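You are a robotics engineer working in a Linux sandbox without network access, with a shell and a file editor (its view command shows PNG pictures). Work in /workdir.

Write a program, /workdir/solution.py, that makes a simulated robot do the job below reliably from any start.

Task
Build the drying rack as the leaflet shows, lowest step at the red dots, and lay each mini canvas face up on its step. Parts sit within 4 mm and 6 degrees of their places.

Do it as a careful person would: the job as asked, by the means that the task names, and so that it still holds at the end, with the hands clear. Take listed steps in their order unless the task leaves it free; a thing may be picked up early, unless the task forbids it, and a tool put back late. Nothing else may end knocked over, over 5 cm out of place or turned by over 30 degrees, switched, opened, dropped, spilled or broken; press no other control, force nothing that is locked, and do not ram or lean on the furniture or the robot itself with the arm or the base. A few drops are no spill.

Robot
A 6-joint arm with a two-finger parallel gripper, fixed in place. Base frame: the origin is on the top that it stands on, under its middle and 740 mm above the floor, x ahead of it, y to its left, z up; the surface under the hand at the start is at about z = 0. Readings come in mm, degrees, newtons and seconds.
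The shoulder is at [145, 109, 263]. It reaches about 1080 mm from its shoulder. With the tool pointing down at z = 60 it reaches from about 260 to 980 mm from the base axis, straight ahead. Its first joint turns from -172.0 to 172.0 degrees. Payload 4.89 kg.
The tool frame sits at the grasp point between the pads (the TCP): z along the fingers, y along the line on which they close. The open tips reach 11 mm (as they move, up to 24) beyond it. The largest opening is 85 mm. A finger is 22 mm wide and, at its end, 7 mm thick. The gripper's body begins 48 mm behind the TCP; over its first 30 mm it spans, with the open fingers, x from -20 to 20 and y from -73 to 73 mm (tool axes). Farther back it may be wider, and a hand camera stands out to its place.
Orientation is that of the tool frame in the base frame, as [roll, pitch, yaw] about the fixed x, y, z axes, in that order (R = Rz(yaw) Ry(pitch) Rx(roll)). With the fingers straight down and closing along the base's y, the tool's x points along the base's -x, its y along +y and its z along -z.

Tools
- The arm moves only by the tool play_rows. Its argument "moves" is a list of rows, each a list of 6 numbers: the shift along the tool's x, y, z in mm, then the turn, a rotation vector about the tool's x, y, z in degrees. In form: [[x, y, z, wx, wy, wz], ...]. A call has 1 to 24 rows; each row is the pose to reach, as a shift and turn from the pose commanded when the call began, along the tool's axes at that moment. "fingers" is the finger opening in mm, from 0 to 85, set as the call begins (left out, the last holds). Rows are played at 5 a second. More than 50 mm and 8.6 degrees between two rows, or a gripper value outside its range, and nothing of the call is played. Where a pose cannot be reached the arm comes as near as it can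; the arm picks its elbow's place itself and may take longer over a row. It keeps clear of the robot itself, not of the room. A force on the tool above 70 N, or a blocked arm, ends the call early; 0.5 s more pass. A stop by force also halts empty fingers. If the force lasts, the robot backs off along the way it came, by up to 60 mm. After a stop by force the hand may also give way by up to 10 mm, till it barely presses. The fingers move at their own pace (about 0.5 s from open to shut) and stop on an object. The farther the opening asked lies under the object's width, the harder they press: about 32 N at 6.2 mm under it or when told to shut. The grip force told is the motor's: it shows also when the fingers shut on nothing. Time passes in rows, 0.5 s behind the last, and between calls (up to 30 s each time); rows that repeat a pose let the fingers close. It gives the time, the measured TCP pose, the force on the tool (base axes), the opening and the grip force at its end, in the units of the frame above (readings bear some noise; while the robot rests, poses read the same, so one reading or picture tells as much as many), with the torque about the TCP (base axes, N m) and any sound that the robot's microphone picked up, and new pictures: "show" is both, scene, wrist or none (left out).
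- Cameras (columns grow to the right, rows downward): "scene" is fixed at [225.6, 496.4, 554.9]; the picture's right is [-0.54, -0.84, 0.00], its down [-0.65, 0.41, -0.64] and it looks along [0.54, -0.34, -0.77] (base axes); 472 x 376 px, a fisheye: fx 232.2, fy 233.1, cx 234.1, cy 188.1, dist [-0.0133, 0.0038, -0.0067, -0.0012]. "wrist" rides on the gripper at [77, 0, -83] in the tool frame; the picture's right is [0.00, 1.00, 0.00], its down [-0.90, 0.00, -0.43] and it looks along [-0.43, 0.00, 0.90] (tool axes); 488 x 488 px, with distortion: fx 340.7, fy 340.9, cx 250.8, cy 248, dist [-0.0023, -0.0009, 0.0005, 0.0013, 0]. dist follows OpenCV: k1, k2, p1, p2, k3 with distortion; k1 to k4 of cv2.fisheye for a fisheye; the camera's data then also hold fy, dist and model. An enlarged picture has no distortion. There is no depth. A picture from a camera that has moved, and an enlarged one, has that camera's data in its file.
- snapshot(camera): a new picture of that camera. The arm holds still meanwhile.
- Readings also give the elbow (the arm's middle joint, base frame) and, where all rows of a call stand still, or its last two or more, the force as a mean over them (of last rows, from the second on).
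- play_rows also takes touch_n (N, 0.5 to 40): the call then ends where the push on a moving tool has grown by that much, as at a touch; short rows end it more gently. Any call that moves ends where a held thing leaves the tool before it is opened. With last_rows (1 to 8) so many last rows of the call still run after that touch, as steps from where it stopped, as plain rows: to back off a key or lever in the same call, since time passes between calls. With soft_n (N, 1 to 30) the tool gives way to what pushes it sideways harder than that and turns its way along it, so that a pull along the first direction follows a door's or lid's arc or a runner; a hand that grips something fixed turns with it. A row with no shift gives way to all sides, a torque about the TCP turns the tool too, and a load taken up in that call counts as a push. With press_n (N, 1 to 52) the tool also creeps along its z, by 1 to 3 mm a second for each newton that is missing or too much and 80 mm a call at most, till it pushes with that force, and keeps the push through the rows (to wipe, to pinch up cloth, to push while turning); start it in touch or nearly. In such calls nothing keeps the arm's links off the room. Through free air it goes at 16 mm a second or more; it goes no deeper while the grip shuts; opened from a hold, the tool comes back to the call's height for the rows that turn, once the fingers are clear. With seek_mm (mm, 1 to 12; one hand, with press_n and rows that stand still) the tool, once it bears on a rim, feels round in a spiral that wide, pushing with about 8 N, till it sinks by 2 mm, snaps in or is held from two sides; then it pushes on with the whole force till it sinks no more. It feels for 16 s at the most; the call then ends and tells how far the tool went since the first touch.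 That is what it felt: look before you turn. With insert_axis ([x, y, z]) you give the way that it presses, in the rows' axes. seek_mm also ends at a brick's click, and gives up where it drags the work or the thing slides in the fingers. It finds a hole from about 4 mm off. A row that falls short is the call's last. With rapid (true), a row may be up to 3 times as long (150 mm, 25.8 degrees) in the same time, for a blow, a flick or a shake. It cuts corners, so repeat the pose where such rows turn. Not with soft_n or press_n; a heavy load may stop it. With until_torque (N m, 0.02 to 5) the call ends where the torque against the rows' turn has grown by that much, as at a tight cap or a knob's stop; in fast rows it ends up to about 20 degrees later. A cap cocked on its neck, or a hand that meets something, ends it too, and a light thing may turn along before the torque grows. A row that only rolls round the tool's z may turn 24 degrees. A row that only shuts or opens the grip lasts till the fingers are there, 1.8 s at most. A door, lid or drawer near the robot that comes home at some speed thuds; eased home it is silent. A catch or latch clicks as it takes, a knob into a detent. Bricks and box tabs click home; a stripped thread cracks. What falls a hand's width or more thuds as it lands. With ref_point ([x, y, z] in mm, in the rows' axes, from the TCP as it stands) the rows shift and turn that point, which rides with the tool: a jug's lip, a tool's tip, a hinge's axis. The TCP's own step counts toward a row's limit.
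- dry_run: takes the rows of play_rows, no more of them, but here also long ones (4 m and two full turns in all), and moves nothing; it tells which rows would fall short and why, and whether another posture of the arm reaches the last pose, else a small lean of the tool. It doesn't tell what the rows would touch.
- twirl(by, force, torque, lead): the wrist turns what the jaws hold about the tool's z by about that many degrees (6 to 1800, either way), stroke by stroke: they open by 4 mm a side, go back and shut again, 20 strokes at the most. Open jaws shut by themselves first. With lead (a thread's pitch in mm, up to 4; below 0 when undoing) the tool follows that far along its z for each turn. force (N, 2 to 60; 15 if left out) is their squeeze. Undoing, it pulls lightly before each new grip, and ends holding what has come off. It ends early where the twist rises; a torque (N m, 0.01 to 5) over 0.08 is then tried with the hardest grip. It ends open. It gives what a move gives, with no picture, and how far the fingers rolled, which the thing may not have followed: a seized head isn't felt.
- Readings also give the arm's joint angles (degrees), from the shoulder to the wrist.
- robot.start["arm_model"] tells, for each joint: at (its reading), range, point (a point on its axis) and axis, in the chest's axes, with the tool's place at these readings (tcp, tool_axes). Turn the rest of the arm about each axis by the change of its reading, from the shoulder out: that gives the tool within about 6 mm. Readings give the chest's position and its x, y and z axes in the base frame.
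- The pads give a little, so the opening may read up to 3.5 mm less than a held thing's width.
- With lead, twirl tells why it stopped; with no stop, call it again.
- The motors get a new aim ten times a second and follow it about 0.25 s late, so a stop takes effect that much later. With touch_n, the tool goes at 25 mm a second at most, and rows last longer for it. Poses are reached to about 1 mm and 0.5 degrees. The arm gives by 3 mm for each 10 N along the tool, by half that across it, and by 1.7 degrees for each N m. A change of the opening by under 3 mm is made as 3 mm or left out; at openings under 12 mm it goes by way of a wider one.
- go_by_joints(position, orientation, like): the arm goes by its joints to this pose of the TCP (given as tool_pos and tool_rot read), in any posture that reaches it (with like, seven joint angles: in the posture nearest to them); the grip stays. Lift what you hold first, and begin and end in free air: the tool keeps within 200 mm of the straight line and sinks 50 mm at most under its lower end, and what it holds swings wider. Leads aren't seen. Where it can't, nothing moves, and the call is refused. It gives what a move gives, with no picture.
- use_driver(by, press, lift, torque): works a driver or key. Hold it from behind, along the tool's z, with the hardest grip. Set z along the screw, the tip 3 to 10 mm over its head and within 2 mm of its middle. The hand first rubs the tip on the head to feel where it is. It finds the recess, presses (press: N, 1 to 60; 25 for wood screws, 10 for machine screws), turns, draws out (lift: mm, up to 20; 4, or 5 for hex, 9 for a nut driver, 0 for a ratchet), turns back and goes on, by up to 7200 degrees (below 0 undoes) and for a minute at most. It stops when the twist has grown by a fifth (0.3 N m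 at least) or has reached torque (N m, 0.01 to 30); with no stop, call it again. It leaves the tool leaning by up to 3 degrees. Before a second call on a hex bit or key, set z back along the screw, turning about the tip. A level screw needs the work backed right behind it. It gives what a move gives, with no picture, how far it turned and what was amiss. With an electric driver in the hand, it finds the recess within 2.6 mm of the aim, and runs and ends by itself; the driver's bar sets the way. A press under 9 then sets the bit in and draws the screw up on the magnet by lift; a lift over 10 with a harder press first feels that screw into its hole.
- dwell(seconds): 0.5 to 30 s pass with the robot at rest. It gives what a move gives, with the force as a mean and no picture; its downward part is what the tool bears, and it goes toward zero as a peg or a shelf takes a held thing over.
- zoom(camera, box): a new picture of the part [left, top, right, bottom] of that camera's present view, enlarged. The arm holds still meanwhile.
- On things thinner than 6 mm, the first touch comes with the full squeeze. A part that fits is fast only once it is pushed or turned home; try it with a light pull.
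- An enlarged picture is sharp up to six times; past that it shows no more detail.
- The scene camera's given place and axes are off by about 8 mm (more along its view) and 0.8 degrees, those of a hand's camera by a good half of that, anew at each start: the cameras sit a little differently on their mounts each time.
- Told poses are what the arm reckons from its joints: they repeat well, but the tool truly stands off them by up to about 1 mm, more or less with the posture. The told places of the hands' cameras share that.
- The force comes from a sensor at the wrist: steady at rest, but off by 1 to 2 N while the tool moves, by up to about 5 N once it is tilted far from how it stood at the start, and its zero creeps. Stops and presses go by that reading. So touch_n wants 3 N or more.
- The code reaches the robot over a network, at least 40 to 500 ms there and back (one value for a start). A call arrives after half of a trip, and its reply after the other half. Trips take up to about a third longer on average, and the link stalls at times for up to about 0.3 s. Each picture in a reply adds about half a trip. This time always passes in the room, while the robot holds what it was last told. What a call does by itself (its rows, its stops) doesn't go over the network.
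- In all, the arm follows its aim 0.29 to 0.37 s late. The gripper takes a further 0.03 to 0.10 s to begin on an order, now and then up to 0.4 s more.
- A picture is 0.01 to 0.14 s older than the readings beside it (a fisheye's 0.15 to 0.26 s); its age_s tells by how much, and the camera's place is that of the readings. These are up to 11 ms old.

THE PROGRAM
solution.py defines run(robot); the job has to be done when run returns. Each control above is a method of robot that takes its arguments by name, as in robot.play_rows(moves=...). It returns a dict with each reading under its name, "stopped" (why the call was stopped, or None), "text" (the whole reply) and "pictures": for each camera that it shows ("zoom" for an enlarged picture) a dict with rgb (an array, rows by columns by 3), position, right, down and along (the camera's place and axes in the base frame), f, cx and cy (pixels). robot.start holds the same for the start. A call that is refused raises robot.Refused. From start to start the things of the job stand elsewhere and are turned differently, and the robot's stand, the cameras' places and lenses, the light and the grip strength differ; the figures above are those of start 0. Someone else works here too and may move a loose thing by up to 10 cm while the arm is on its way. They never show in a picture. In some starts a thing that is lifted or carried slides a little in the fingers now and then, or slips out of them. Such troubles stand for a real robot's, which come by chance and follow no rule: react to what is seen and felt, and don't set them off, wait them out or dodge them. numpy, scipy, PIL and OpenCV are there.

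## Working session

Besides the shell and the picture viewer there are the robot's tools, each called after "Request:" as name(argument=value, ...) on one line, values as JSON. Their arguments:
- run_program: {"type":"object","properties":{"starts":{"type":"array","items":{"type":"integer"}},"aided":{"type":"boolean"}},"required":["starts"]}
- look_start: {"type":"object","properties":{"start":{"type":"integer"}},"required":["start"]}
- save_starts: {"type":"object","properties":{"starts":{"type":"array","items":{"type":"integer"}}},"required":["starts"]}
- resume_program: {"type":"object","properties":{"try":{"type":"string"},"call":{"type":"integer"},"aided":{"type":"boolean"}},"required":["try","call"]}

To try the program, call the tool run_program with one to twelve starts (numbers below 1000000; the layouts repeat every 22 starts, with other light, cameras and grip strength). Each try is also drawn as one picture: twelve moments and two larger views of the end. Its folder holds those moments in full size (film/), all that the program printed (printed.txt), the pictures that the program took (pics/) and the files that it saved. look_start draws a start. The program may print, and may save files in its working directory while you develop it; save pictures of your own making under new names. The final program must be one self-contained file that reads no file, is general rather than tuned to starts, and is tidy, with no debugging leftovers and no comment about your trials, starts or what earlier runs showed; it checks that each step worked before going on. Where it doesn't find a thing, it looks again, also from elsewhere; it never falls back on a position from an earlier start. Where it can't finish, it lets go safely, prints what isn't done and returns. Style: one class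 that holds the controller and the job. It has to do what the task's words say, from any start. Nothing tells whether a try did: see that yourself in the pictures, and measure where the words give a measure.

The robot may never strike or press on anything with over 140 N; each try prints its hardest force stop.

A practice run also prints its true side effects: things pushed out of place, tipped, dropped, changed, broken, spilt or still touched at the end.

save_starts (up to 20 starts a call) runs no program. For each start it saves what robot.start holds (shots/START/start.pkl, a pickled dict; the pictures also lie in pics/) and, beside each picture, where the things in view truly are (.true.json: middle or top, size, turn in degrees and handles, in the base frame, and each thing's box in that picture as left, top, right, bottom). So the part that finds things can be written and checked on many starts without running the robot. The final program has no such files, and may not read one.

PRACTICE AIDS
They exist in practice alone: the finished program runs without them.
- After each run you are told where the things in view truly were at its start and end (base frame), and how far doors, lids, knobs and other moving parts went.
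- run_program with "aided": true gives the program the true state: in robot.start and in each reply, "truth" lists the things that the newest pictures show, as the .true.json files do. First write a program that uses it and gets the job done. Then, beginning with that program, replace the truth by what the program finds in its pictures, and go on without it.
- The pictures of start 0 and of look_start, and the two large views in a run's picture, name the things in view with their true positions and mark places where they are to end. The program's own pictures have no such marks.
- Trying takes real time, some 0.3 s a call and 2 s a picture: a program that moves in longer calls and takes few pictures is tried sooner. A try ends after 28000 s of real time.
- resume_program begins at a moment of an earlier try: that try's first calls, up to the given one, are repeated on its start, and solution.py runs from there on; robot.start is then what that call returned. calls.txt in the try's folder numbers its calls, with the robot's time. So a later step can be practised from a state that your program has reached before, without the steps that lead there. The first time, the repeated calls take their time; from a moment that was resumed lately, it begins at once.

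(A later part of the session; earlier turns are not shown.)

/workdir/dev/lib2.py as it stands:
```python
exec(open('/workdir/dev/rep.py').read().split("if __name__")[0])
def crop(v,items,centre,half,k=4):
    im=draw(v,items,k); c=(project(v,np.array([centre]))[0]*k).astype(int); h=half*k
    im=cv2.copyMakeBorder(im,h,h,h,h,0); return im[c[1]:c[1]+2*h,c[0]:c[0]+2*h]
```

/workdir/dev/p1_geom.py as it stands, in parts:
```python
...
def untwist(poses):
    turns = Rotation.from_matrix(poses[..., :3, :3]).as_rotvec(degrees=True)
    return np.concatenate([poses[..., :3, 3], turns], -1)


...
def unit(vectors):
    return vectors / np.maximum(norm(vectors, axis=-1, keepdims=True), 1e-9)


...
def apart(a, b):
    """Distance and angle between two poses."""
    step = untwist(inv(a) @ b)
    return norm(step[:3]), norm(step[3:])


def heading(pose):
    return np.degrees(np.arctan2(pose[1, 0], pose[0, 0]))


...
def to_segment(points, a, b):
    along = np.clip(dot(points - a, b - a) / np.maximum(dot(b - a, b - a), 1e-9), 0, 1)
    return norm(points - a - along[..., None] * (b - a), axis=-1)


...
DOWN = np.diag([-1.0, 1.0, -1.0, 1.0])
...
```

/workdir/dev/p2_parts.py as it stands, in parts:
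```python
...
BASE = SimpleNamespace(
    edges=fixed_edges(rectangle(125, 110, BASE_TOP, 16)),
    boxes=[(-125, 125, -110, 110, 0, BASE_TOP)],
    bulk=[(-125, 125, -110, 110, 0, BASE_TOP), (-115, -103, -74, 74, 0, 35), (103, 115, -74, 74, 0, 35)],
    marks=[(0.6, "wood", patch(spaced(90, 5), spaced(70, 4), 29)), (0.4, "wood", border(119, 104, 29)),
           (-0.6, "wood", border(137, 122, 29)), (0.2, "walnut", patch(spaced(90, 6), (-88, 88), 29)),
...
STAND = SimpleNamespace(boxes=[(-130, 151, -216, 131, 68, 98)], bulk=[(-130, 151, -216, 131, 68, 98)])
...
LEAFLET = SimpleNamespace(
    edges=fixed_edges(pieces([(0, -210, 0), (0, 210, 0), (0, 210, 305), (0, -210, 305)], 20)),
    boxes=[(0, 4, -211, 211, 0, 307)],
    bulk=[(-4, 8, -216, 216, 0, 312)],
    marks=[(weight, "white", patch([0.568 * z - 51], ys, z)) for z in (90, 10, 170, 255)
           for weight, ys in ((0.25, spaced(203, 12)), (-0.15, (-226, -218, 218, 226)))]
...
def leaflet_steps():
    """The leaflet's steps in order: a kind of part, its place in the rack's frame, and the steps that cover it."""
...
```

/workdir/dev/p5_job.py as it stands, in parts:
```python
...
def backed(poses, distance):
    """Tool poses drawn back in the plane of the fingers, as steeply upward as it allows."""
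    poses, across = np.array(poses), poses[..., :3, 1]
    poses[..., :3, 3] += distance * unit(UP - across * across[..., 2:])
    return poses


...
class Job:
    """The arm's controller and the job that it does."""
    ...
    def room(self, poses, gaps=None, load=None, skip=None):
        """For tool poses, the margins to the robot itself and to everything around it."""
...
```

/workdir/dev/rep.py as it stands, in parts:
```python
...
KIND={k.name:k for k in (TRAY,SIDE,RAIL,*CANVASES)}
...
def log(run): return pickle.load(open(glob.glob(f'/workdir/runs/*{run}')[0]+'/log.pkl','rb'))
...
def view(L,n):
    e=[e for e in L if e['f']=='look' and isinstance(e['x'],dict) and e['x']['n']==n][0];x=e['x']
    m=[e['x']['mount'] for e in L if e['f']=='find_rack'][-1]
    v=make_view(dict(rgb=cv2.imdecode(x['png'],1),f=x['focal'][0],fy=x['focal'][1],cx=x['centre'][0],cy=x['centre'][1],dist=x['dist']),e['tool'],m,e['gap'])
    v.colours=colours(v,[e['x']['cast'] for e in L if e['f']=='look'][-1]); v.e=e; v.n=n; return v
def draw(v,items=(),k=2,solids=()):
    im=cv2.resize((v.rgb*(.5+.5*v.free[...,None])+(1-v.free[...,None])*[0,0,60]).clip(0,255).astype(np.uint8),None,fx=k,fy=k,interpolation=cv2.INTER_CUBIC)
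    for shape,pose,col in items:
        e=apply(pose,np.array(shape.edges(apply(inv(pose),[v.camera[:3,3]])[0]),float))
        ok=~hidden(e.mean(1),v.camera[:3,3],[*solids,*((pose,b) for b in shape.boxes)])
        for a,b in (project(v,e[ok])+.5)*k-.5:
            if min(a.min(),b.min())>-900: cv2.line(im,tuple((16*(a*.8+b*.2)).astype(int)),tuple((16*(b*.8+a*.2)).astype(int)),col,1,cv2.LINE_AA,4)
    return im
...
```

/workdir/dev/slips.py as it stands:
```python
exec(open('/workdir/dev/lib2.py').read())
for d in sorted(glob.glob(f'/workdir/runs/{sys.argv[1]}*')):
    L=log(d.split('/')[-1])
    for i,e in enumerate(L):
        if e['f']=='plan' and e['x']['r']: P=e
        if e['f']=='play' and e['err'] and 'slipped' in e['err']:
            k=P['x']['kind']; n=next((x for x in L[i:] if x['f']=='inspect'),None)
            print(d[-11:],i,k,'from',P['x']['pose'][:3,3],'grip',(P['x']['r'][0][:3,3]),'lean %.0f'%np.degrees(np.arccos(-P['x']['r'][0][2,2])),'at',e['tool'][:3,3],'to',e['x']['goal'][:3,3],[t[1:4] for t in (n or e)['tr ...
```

```bash
cd /workdir && python3 dev/rep.py b 018 2>&1 | head -150; python3 dev/slips.py 018
```

```text
018_start1 t702 rack(310, -133, 0) [-0.2 -0.6 -0.1 -0.1] | tray.. z-1.4 | side.. z-1.0 | side.. z-0.6 | rail.. z0.0 | rail.. z0.4 | rail.. z-0.6 | rail.. z0.2 | rail.. z-0.6 | rail.. z-0.7 | gree <<566 the green canvas is not where it was')>> | gree.. z-0.2 | mage.. z0.1 | viol.. z0.2
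018_start10 t713 rack(313, 125, 45) [ 0.5  0.5 -0.5  0.1] | tray.. z0.8 | side.. z12.0 | side.. z-0.4 | rail.. z0.2 | rail.. z0.9 | rail.. z0.2 | rail.. z0.2 | rail.. z1.0 | rail.. z0.3 | gree. (hand q0.21/0.67 [0.5 -0.8 -0.3 p-0.6 y0.2]). z0.1 | mage <<603 there is no clear way')>> | mage <<608 there is no clear way')>> | mage <<613 there is no clear way')>> | mage <<618 there is no clear way')>> | mage <<623 there is no clear way')>> | mage <<628 there is no clear way')>> | viol. (hand q0.60/0.78 [-0.5 -0.5 0.0 p-0.3 y0.2]). z0.2
018_start11 t856 rack(313, 125, 45) [0.6 0.2 0.3 0.1] | tray <<157 the tray is not where it was')>> | tray.. z0.8 | side.. z12.2 | side.. z-0.4 | rail.. z-0.0 | rail.. z0.1 | rail.. z0.6 | rail.. z0.2 | rail.. z-0.4 | rail.. z-0.6 | gree.. z0.5 | mage.. z0.4 | viol.. z0.1
018_start12 t422 rack(310, 67, 0) [ 0.2  0.  -0.3 -0.1] | tray.. z1.1 | side. (hand q0.40/0.52 [0.5 -0.2 0.5 p0.1 y0.2]). z-0.6 | side. <<252 the side slipped out')>> | side <<319 no side is to be seen')>> | side!16 <<357 there is no clear way')>> | side <<414 no side is to be seen')>> | side!16 <<452 there is no clear way')>> | side <<509 no side is to be seen')>>
018_start13 t726 rack(310, 67, 0) [ 0.1 -0.1  0.1 -0.1] | tray.. z0.9 | side.. z8.8 | side.. z-0.6 | rail.. z0.0 | rail.. z-0.4 | rail.. z-0.3 | rail.. z-1.1 | rail.. z-0.6 | rail.. z-0.4 | gree.. z-0.1 | mage.. z0.2 | viol.. z-1.2
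018_start14 t743 rack(310, 67, 0) [-0.2  0.3 -0.3 -0.1] | tray.. z0.6 | side.. z0.4 | side.. z-0.4 | rail.. z1.0 | rail.. z0.5 | rail.. z0.2 | rail.. z0.1 | rail.. z0.4 | rail.. z0.3 | gree.. z0.2 | mage.. z0.3 | viol.. z0.2
018_start16 t734 rack(310, 67, 0) [-0.7  0.1 -0.1  0. ] | tray.. z-2.0 | side.. z-0.6 | side.. z-1.6 | rail.. z0.4 | rail.. z0.1 | rail.. z-0.5 | rail.. z0.7 | rail.. z-1.0 | rail.. z-0.5 | gree.. z-0.6 | mage.. z-0.4 | viol.. z-0.8
018_start2 t741 rack(313, 125, 45) [-1.  -1.6 -0.4 -0.3] | tray.. z-1.6 | side. (hand q0.41/0.53 [-3.3 -0.8 -3.4 p1.3 y-0.5]). z7.1 | side.. z0.0 | rail.. z0.3 | rail.. z-0.4 | rail.. z-0.5 | rail.. z-0.0 | rail.. z0.1 | rail.. z-0.2 | gree.. z-0.2 | mage.. z-0.1 | viol.. z-0.2
018_start4 t821 rack(310, 67, 0) [ 0.   0.6 -0.5  0.1] | tray <<156 the tray is not where it was')>> | tray. (hand q0.58/0.69 [-0.3 -0.2 1.5 p0.5 y0.1])... z2.0 | side.. z11.5 | side.. z11.2 | rail.. z0.6 | rail.. z0.2 | rail.. z0.2 | rail.. z0.5 | rail... z0.3 | rail.. z0.3 | gree.. z-0.3 | mage.. z0.2 | viol.. z0.7
018_start5 t776 rack(384, 55, 45) [-0.5 -0.4  0.  -0.2] | tray.. z1.0 | side.. z-0.8 | side.. z-0.2 | rail.. z-1.3 | rail.. z-0.7 | rail.. z-1.8 | rail.. z-0.7 | rail.. z-0.3 | rail.. z0.1 | gree.. z-0.2 | mage.. z0.0 | viol.. z-0.0
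018_start6 t752 rack(310, -133, 0) [ 0.5  0.2  0.5 -0.1] | tray <<157 the tray is not where it was')>> | tray.. z-0.3 | side.. z11.9 | side.. z11.4 | rail.. z-0.6 | rail.. z-0.2 | rail.. z-1.3 | rail.. z-0.7 | rail.. z-0.6 | rail.. z-0.9 | gree.. z-1.4 | mage. (hand q0.45/0.68 [-0.6 0.4 -0.2 p0.4 y0.1]). z-0.6 | viol. <<677 the violet canvas slipped out')>> | viol.. z0.1
018_start8 t780 rack(313, 125, 45) [-0.  -0.6  0.4 -0. ] | tray.. z-1.9 | side.. z-1.2 | side.. z-1.2 | rail.. z-0.5 | rail.. z-0.6 | rail.. z0.2 | rail.. z-0.5 | rail.. z-0.4 | rail.. z-0.4 | gree.. z-0.6 | mage.. z-0.4 | viol. <<662 the violet canvas slipped out')>> | viol.. z-0.4
018_start12 250 side from [315.7 272.1   8. ] grip [10.  0. 82.] lean 0 at [321.8 157.3 145.1] to [320.6 154.8 145.3] [([323.0, 162.0, 38.0], -90.0, 74), ([310.0, -21.0, 77.0], -90.0, 0)]
/018_start6 675 violet canvas from [ 205.2 -592.4    8.5] grip [ 0.   0.  13.9] lean 0 at [ 206.  -592.8   56. ] to [ 205.5 -593.1   57.4] [([207.0, -591.0, 9.0], 83.0, 0)]
/018_start8 660 violet canvas from [ 529.2 -318.8    8.5] grip [ 0.   0.  13.9] lean 0 at [508.7   7.3 230.7] to [365.2 174.3 201.7] [([522.0, -28.0, 9.0], -104.0, 0)]
```

```bash
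cd /workdir && python3 dev/rep.py 018_start12 225 330 2>&1 | cut -c1-220; ls runs/018_start12 runs/018_start12/film; cat runs/018_start12/printed.txt
```

```text
228  fit side [32, 33] q0.62 moved [-0.5 -0.2 -0.4 -0.1 -0.   0.1] [-0.4 -0.2 -0.7 p-0.0 y-0.1]
229  fit side [32, 33] q0.62 moved [-0.5 -0.2 -0.8 -0.   0.   0.1] [-0.5 -0.2 -1.2 p0.0 y-0.0]
231 DO t197 call 127 cpu1 
232 PLAN side True grip [-10.   0. -82.   0.   0.   0.]
233  play {'fingers': 22} left [-0.1  0.1  0.1] gap 22.4 [-1.2, 0.3, -1.1]  
239  fit side [34] q0.56 moved [ 0.1  0.4 -0.  -0.   0.  -0. ] [-0.3 0.5 -0.0 p-0.0 y-0.5]
241  play {'touch_n': 5} left [ 0.8 -0.2  0. ] gap 22.4 [-0.4, 0.2, 1.1]  
242  play {'fingers': 2} left [ 0.8 -0.1  0.1] gap 9.0 [-0.6, 0.0, 1.2]  
246  fit side [35] q0.43 moved [-0.2  0.2 -0.6 -0.  -0.1 -0.2] [0.1 -0.2 -0.3 p-0.4 y-0.7]
247  fit side [35] q0.46 moved [ 1.7  0.3 -1.4 -0.  -0.8 -0.1] [1.9 -0.2 -1.0 p-1.1 y-0.6]
250  play {} left [ 1.2  2.5 -0.2] gap 0.6 [-0.6, 0.7, 0.4] stopped in row 7: the held thing left th Trouble('the side slipped out')
251 TRAVEL t221 call 140 cpu0 Trouble('the side slipped out')
252 DO t221 call 140 cpu0 Trouble('the side slipped out')
261  search bright 36 [0.64, 0.3, 0.26]
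262  fit side [36, 37] q0.25 moved [-4.8  5.3 -0.  -0.  -0.  -0.3] [119.0 -77.0 -8.0 p-0.0 y92.7]
263 INSPECT t228 call 146 cpu1 
288  search bright 38 [0.7, 0.48, 0.45]
297  search bright 44 [0.38, 0.33, 0.22]
298 INSPECT t261 call 171 cpu1 
307  search bright 46 [0.8, 0.36, 0.2]
308 INSPECT t268 call 177 cpu1 
317  search bright 48 [0.29, 0.27, 0.22]
318 INSPECT t282 call 185 cpu1 
319 DO t282 call 185 cpu3 Trouble('no side is to be seen')
runs/018_start12:
calls.txt
film
film.png
log.pkl
pics
printed.txt
solution.py

runs/018_start12/film:
00_0s.png
01_28s.png
02_45s.png
03_74s.png
04_92s.png
05_122s.png
06_148s.png
07_191s.png
08_228s.png
09_290s.png
10_344s.png
11_422s.png
Taking up the side again: the side slipped out
Taking up the side again: no side is to be seen
Taking up the side again: there is no clear way
Taking up the side again: no side is to be seen
Taking up the side again: there is no clear way
Taking up the side again: no side is to be seen
Not in place: side, rail, rail, rail, rail, rail, rail, green canvas, magenta canvas, violet canvas
```

View /workdir/runs/018_start12/film.png

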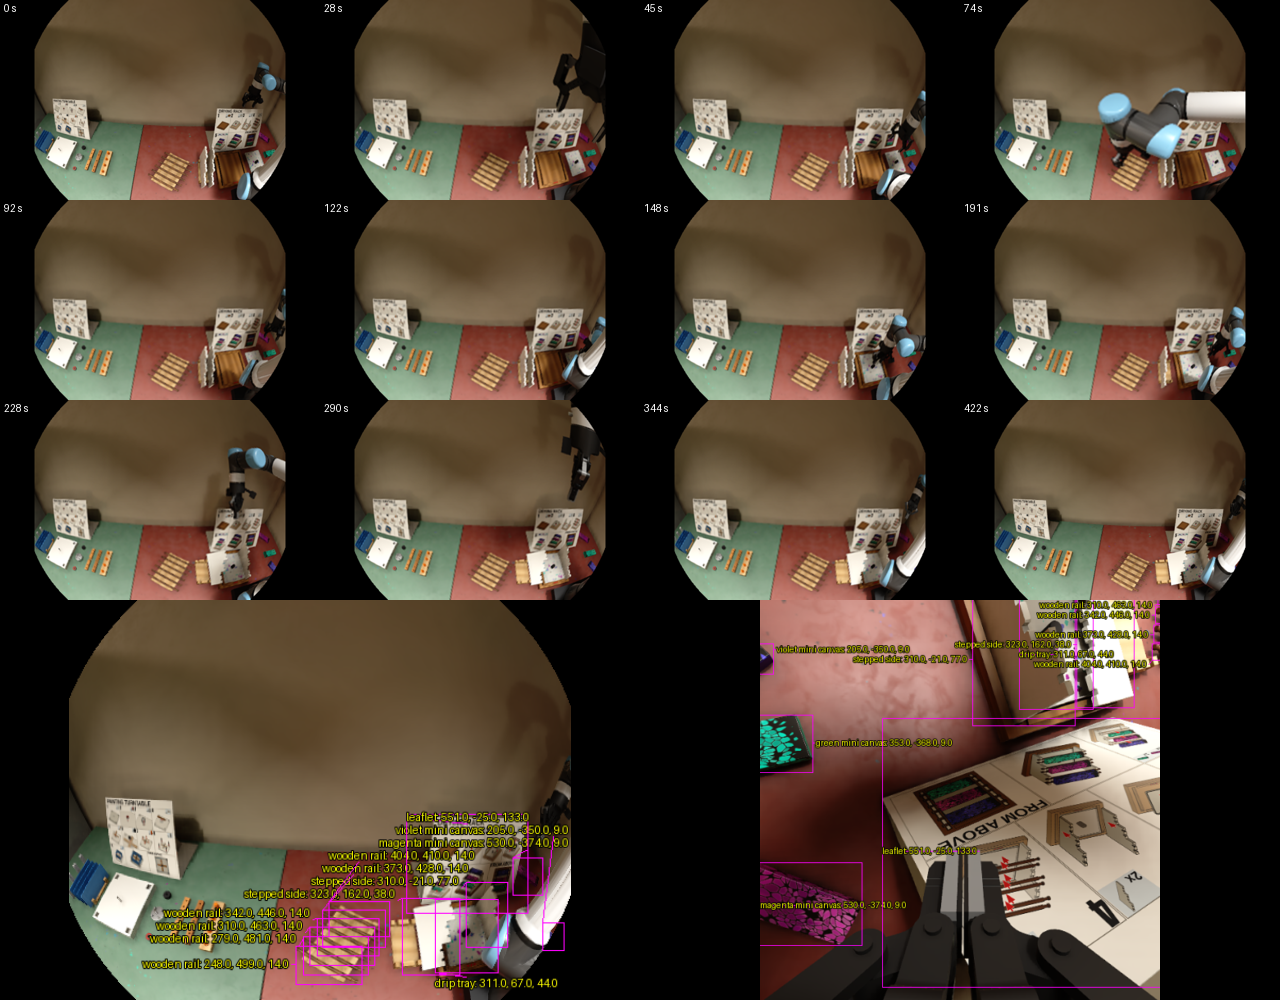

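```bash
cd /workdir && cat mont.py; cat > /tmp/a.py <<'E'
exec(open('/workdir/dev/lib2.py').read())
L=log('018_start12')
ims=[draw(view(L,n),k=1) for n in (36,37,44,46)]
print([i.shape for i in ims])
ims=[cv2.resize(i,(640,640)) for i in ims]
cv2.imwrite('/tmp/m.png',np.vstack([np.hstack(ims[:2]),np.hstack(ims[2:])])[...,::-1])
for i in range(244,252):
    e=L[i]
    if e['f']=='play': print(i,e['x']['n'],e['x']['goal'][:3,3],e['tool'][:3,3],e['stopped'])
E
python3 /tmp/a.py; tail -n +135 runs/018_start12/calls.txt | head -12 | cut -c1-200
```

```text
import sys
from PIL import Image, ImageDraw
def mont(files,out,cols,size=None,labels=None):
    ims=[Image.open(f).convert('RGB') if isinstance(f,str) else Image.fromarray(f) for f in files]
    if size: ims=[i.resize((size,int(size*i.height/i.width)),Image.LANCZOS) for i in ims]
    w=max(i.width for i in ims);h=max(i.height for i in ims)
    M=Image.new('RGB',(w*cols,h*((len(ims)+cols-1)//cols)))
    for k,i in enumerate(ims):
        if labels: ImageDraw.Draw(i).text((3,3),str(labels[k]),fill=(255,255,0))
        M.paste(i,(k%cols*w,k//cols*h))
    M.save(out)
if __name__=='__main__':
    mont(sys.argv[4:],sys.argv[1],int(sys.argv[2]),int(sys.argv[3]) or None,[f.split('/')[-1] for f in sys.argv[4:]])
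[(488, 488, 3), (488, 488, 3), (488, 488, 3), (488, 488, 3)]
250 8 [320.6 154.8 145.3] [321.8 157.3 145.1] stopped in row 7: the held thing left the tool; the commanded pose is now the measured one
135 214.2 s play_rows
136 215.7 s play_rows
137 218.5 s play_rows
138 218.6 s snapshot
139 218.8 s dry_run
140 220.7 s play_rows
141 220.9 s dry_run
142 224.0 s play_rows
143 224.1 s zoom
144 224.3 s dry_run
145 227.6 s play_rows
146 227.7 s zoom
```

View /tmp/m.png

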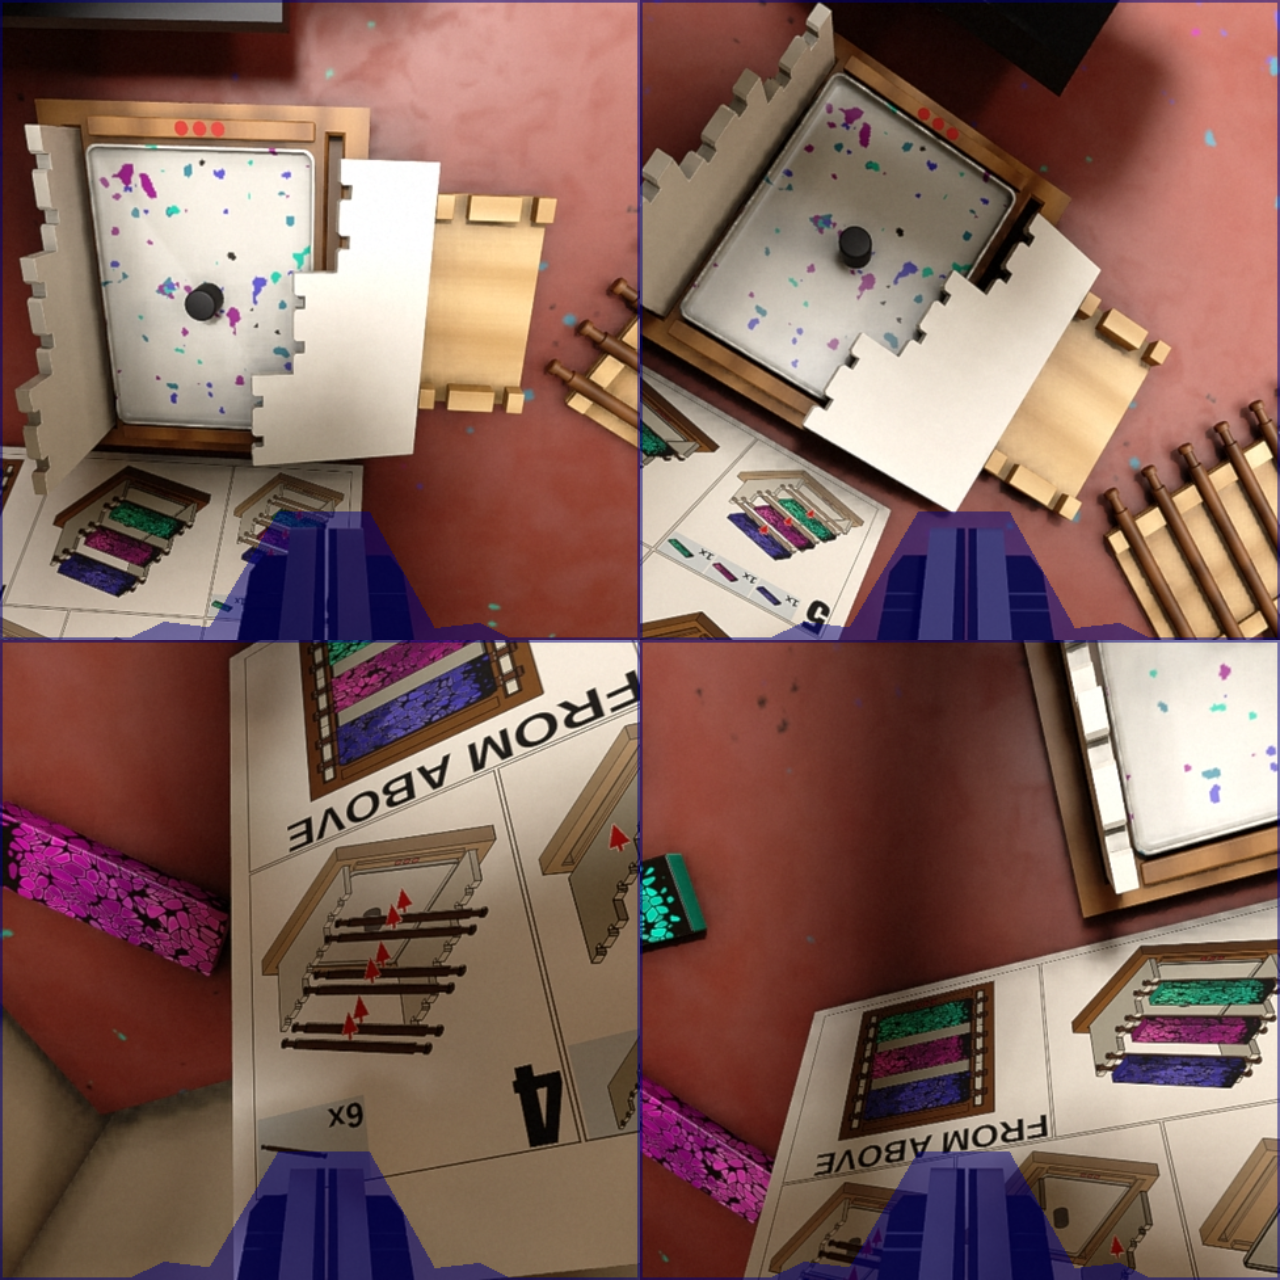

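```bash
cd /workdir && python3 dev/rep.py 018_start12 319 360 2>&1 | cut -c1-420; python3 dev/rep.py 018_start10 596 610 | cut -c1-250; cat > /tmp/a.py <<'E'
exec(open('/workdir/dev/lib2.py').read())
L=log('018_start12')
for i in range(305,342):
    e=L[i]
    if e['f'] in('play',): print(i,e['tool'][:3,3],untwist(inv(DOWN)@e['tool'])[3:])
    if e['f']=='reachable' and e['x'] is not True: print(i,e['x']['goal'][:3,3]); break
E
python3 /tmp/a.py
```

```text
319 DO t282 call 185 cpu3 Trouble('no side is to be seen')
340  short would fall short: row 10, 11, 12, 13, 14 (row 10: the arm would meet the robot's body; short by 4.0 mm and 4.0 degrees; no clear posture reaches the last pose from here; it does with the tool turned by [9.0, 12.0, 0.0] degrees about the base axes)
356 TRAVEL t302 call 218 cpu0 Trouble('there is no clear way')
357 DO t302 call 218 cpu0 Trouble('there is no clear way')
596  fit green canvas [74, 75] q0.64 moved [ 0.5  0.1 -0.  -0.   0.   0.1] [0.7 -0.5 -0.1 p-0.1 y0.2]
598 DO t618 call 347 cpu12 
599 PLAN magenta canvas True grip [ 30.    0.  -13.9   0.    0.    0. ]
600  play {'fingers': 61} left [-0.1  0.1  0.1] gap 61.2 [-0.4, 0.8, -0.4]  
601 TRAVEL t620 call 348 cpu4 Trouble('there is no clear way')
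602 PICK t620 call 348 cpu4 Trouble('there is no clear way')
603 DO t620 call 348 cpu5 Trouble('there is no clear way')
604 PLAN magenta canvas True grip [ 30.    0.  -13.9   0.    0.    0. ]
605  play {'fingers': 61} left [-0.1  0.1  0.1] gap 61.2 [-0.2, 1.2, -0.5]  
606 TRAVEL t626 call 349 cpu4 Trouble('there is no clear way')
607 PICK t626 call 349 cpu4 Trouble('there is no clear way')
608 DO t626 call 349 cpu5 Trouble('there is no clear way')
609 PLAN magenta canvas True grip [ 17.9   0.  -15.8   0.  -12.    0. ]
310 [209.3 519.1 313.6] [ 11.8  -1.5 -67.8]
314 [342.1 514.2 297.6] [ -8.1  25.5 -70.8]
321 [200.7 332.  601.1] [   1.     3.6 -112.3]
325 [266.7 295.1 599.6] [  1.    2.8 -55.2]
329 [407.5  93.9 598.2] [  0.2   3.2 -15.3]
333 [ 385.6 -151.4  599.1] [-1.   3.1 24.8]
337 [ 212.  -324.8  600.9] [-1.6  2.6 65.2]
340 [ 165.9 -343.9  600. ]
```

```bash
cd /workdir && cat >> dev/lib2.py <<'E'
KINDS=dict(KIND,base=BASE)
def job_at(L,i):
    """offline Job with the knowledge logged before entry i"""
    j=Job.__new__(Job); j.hub=np.array([60.,0,263]); j.steps=leaflet_steps(); j.random=np.random.default_rng(0); j.held=None; j.hint=None
    r=[e['x'] for e in L if e['f']=='find_rack'][-1]; j.table=r['table']; j.mount=r['mount']
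    j.walls=[(a, unit(b - a)[::-1] * [-1, 1]) for a, b in zip(j.table, np.roll(j.table, -1, 0)) if norm(b - a) > 300 and to_segment(j.hub[:2], a, b) > 300]
    th=[e['x']['things'] for e in L[:i] if e['f'] in('review','inspect','find_rack') and isinstance(e['x'],dict)][-1]
    j.things=[SimpleNamespace(kind=KINDS.get(n) or (STAND if np.allclose(p,np.eye(4)) else LEAFLET),pose=p) for n,p,_ in th]
    j.base=[t for t in j.things if t.kind is BASE][0]
    e=[e for e in L[:i+1] if 'tool' in e][-1]; j.aim=j.tool=e['tool']; j.gap=e['gap']; j.cast=[e['x']['cast'] for e in L if e['f']=='look'][-1]
    for t,(n,p,placed) in zip(j.things,th):
        if placed: min((s for s in j.steps if s.kind is t.kind),key=lambda s:apart(j.base.pose@s.place,p)[0]).thing=t
    return j
E
cat > /tmp/a.py <<'E'
exec(open('/workdir/dev/lib2.py').read())
L=log('018_start10')
j=job_at(L,600); P=L[599]['x']; 
print(P['pose'][:3,3],heading(P['pose']),j.table)
g=P['pose']@P['r'][0]
for d in (0,25,55,100,150,200,300): print(d,j.room(backed(g,d)[None])[:,0])
for t in j.things: print(getattr(t.kind,'name','-'),t.pose[:3,3],heading(t.pose))
E
python3 /tmp/a.py
```

```text
[764.   11.3   8.5] -150.1645595329885 [[ 996.  -51.]
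 [ 963.   33.]
 [ 180.  819.]
 [ 159.  819.]
 [-390.  273.]
 [-390.  252.]
 [  75. -249.]
 [ 417. -591.]
 [ 444. -591.]]
0 [133.4   4.2]
25 [133.4   8. ]
55 [133.4  -1.7]
100 [133.4  -0.2]
150 [133.4   9.7]
200 [133.4  14.1]
300 [117.3  14.1]
- [0. 0. 0.] 0.0
- [313.  125.7  -0.5] 45.137836485199394
- [529.9 154.9   0. ] 47.226947344779695
magenta canvas [764.   11.3   8.5] -150.1645595329885
violet canvas [ 430.8 -301.8    8.5] -115.31780278860913
tray [313.6 126.6  28.5] 45.39598573666823
side [374.6  63.4  12.2] 45.09126783313933
side [250.3 187.8  12.7] 45.0733444321807
rail [251.3  62.8  76.8] 135.16122094209317
rail [273.7  85.9  76.8] 135.1535858303844
rail [301.  114.4 107. ] 134.9814296401248
rail [323.6 136.6 106.9] 135.14297450037301
rail [352.  165.1 136.9] 135.32412813440806
rail [374.2 187.8 136.6] 134.8938867264085
green canvas [261.9  74.8  90.9] 135.18601728496375
```

View /workdir/runs/018_start10/film.png

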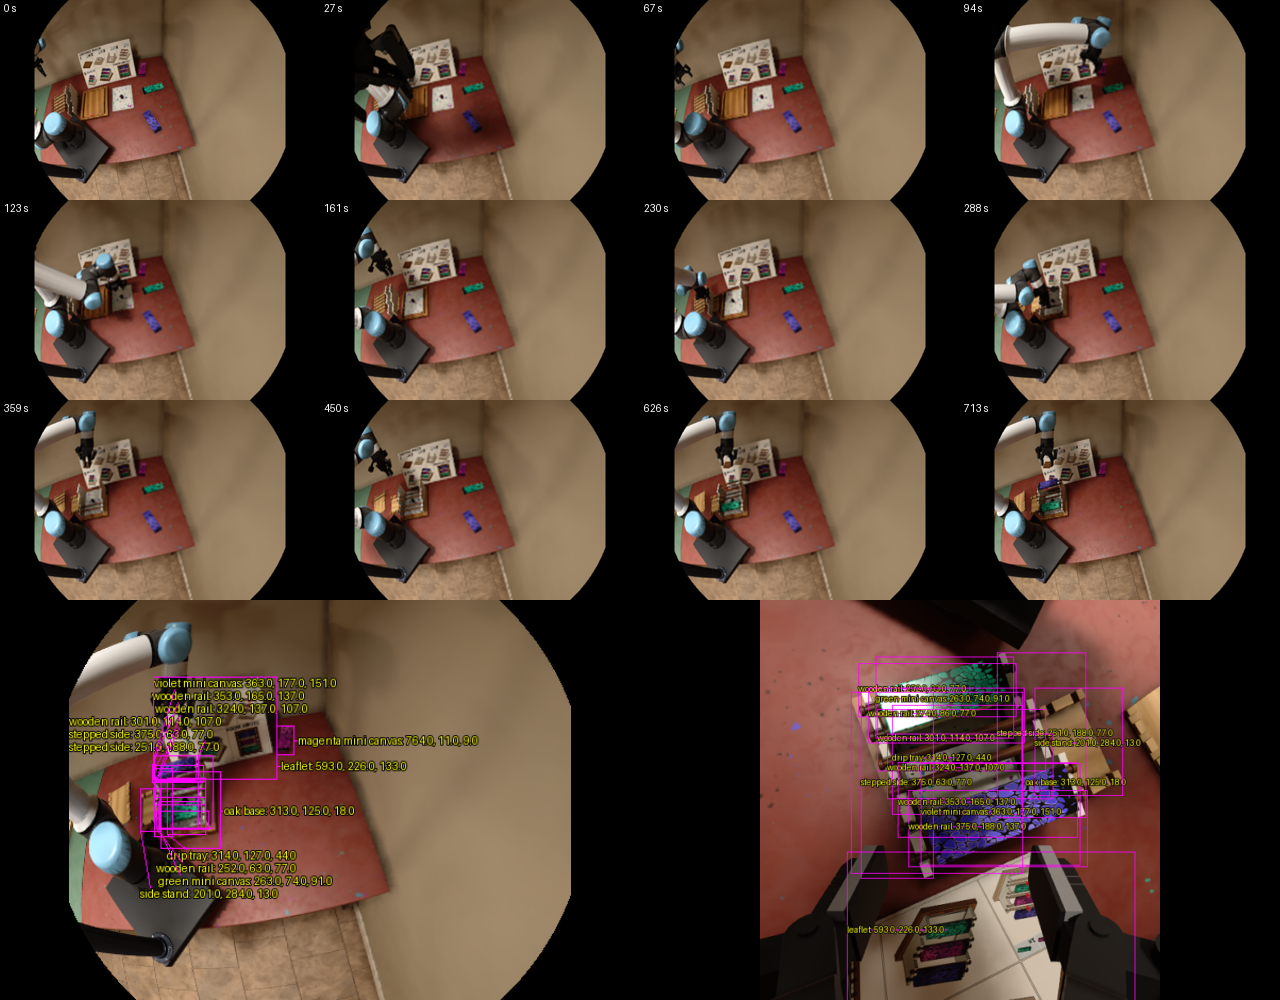

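```bash
cd /workdir
cat runs/017_start17/printed.txt | head -30; ls runs/017_start17 shots | head -40; sed -n '/^def run/,$p' runs/017_start17/solution.py | head -60
```

```text
48.9 -1.5 [0.08, -0.11] | 52.9 -1.1 [0.02, -0.05] | 56.9 -1.3 [0.0, -0.06] | 60.5 -2.7 [-0.08, -0.06] | 64.0 -3.6 [-0.21, -0.01] | 68.0 -4.5 [-0.29, -0.01] | 71.6 -4.9 [-0.34, 0.05] | 75.3 -6.1 [-0.4, 0.08] | 79.3 -6.7 [-0.46, 0.13] | 83.4 -5.9 [-0.42, 0.09] | 87.7 -5.3 [-0.34, 0.11] | 91.5 -6.2 [-0.58, 0.13] | push 8 [97.8  0.5 54.9] stopped
push 20 [127.   -0.   56.7] None
runs/017_start17:
calls.txt
film
film.png
printed.txt
solution.py

shots:
0
1
10
11
12
13
14
15
16
17
18
19
2
3
4
5
6
7
8
9
def run(robot):
    Job(robot).run()
def run(robot):
    j=Job.__new__(Job); j.robot=robot; j.readings={}; j.note(robot.start); j.aim=j.tool; j.hub=np.array([60,0,263.]); j.held=None; j.walls=[]; j.things=[]
    np.set_printoptions(precision=1,suppress=True)
    # tray is held, lifted 45: rise slowly until it touches
    z0=j.tool[2,3]-45
    for k in range(12):
        j.play(line(j.aim,shift(z=4)@j.aim,2)); r=robot.dwell(seconds=.5)
        print(round(j.tool[2,3]-z0,1),r['ft_force'][2],r['torque'][:2],end=' | ')
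    j.move(shift(z=-30)@j.aim,5); j.feel(shift(z=z0-j.aim[2,3])@j.aim); j.fingers(42); j.move(shift(z=80)@j.aim); j.fingers(0)
    rack=shift(267,-172)@turn('z',-45); T=rack@shift(85,0,31.5+24)@turn('z',90)@DOWN
    j.travel(shift(z=80)@T); j.move(T,8)
    for f in (8,20):
        j.feel(rack@shift(45)@inv(rack)@T,f); print('push',f,(inv(rack)@j.tool)[:3,3],j.readings['stopped'] and 'stopped')
    j.move(T); j.move(shift(z=150)@T)
```

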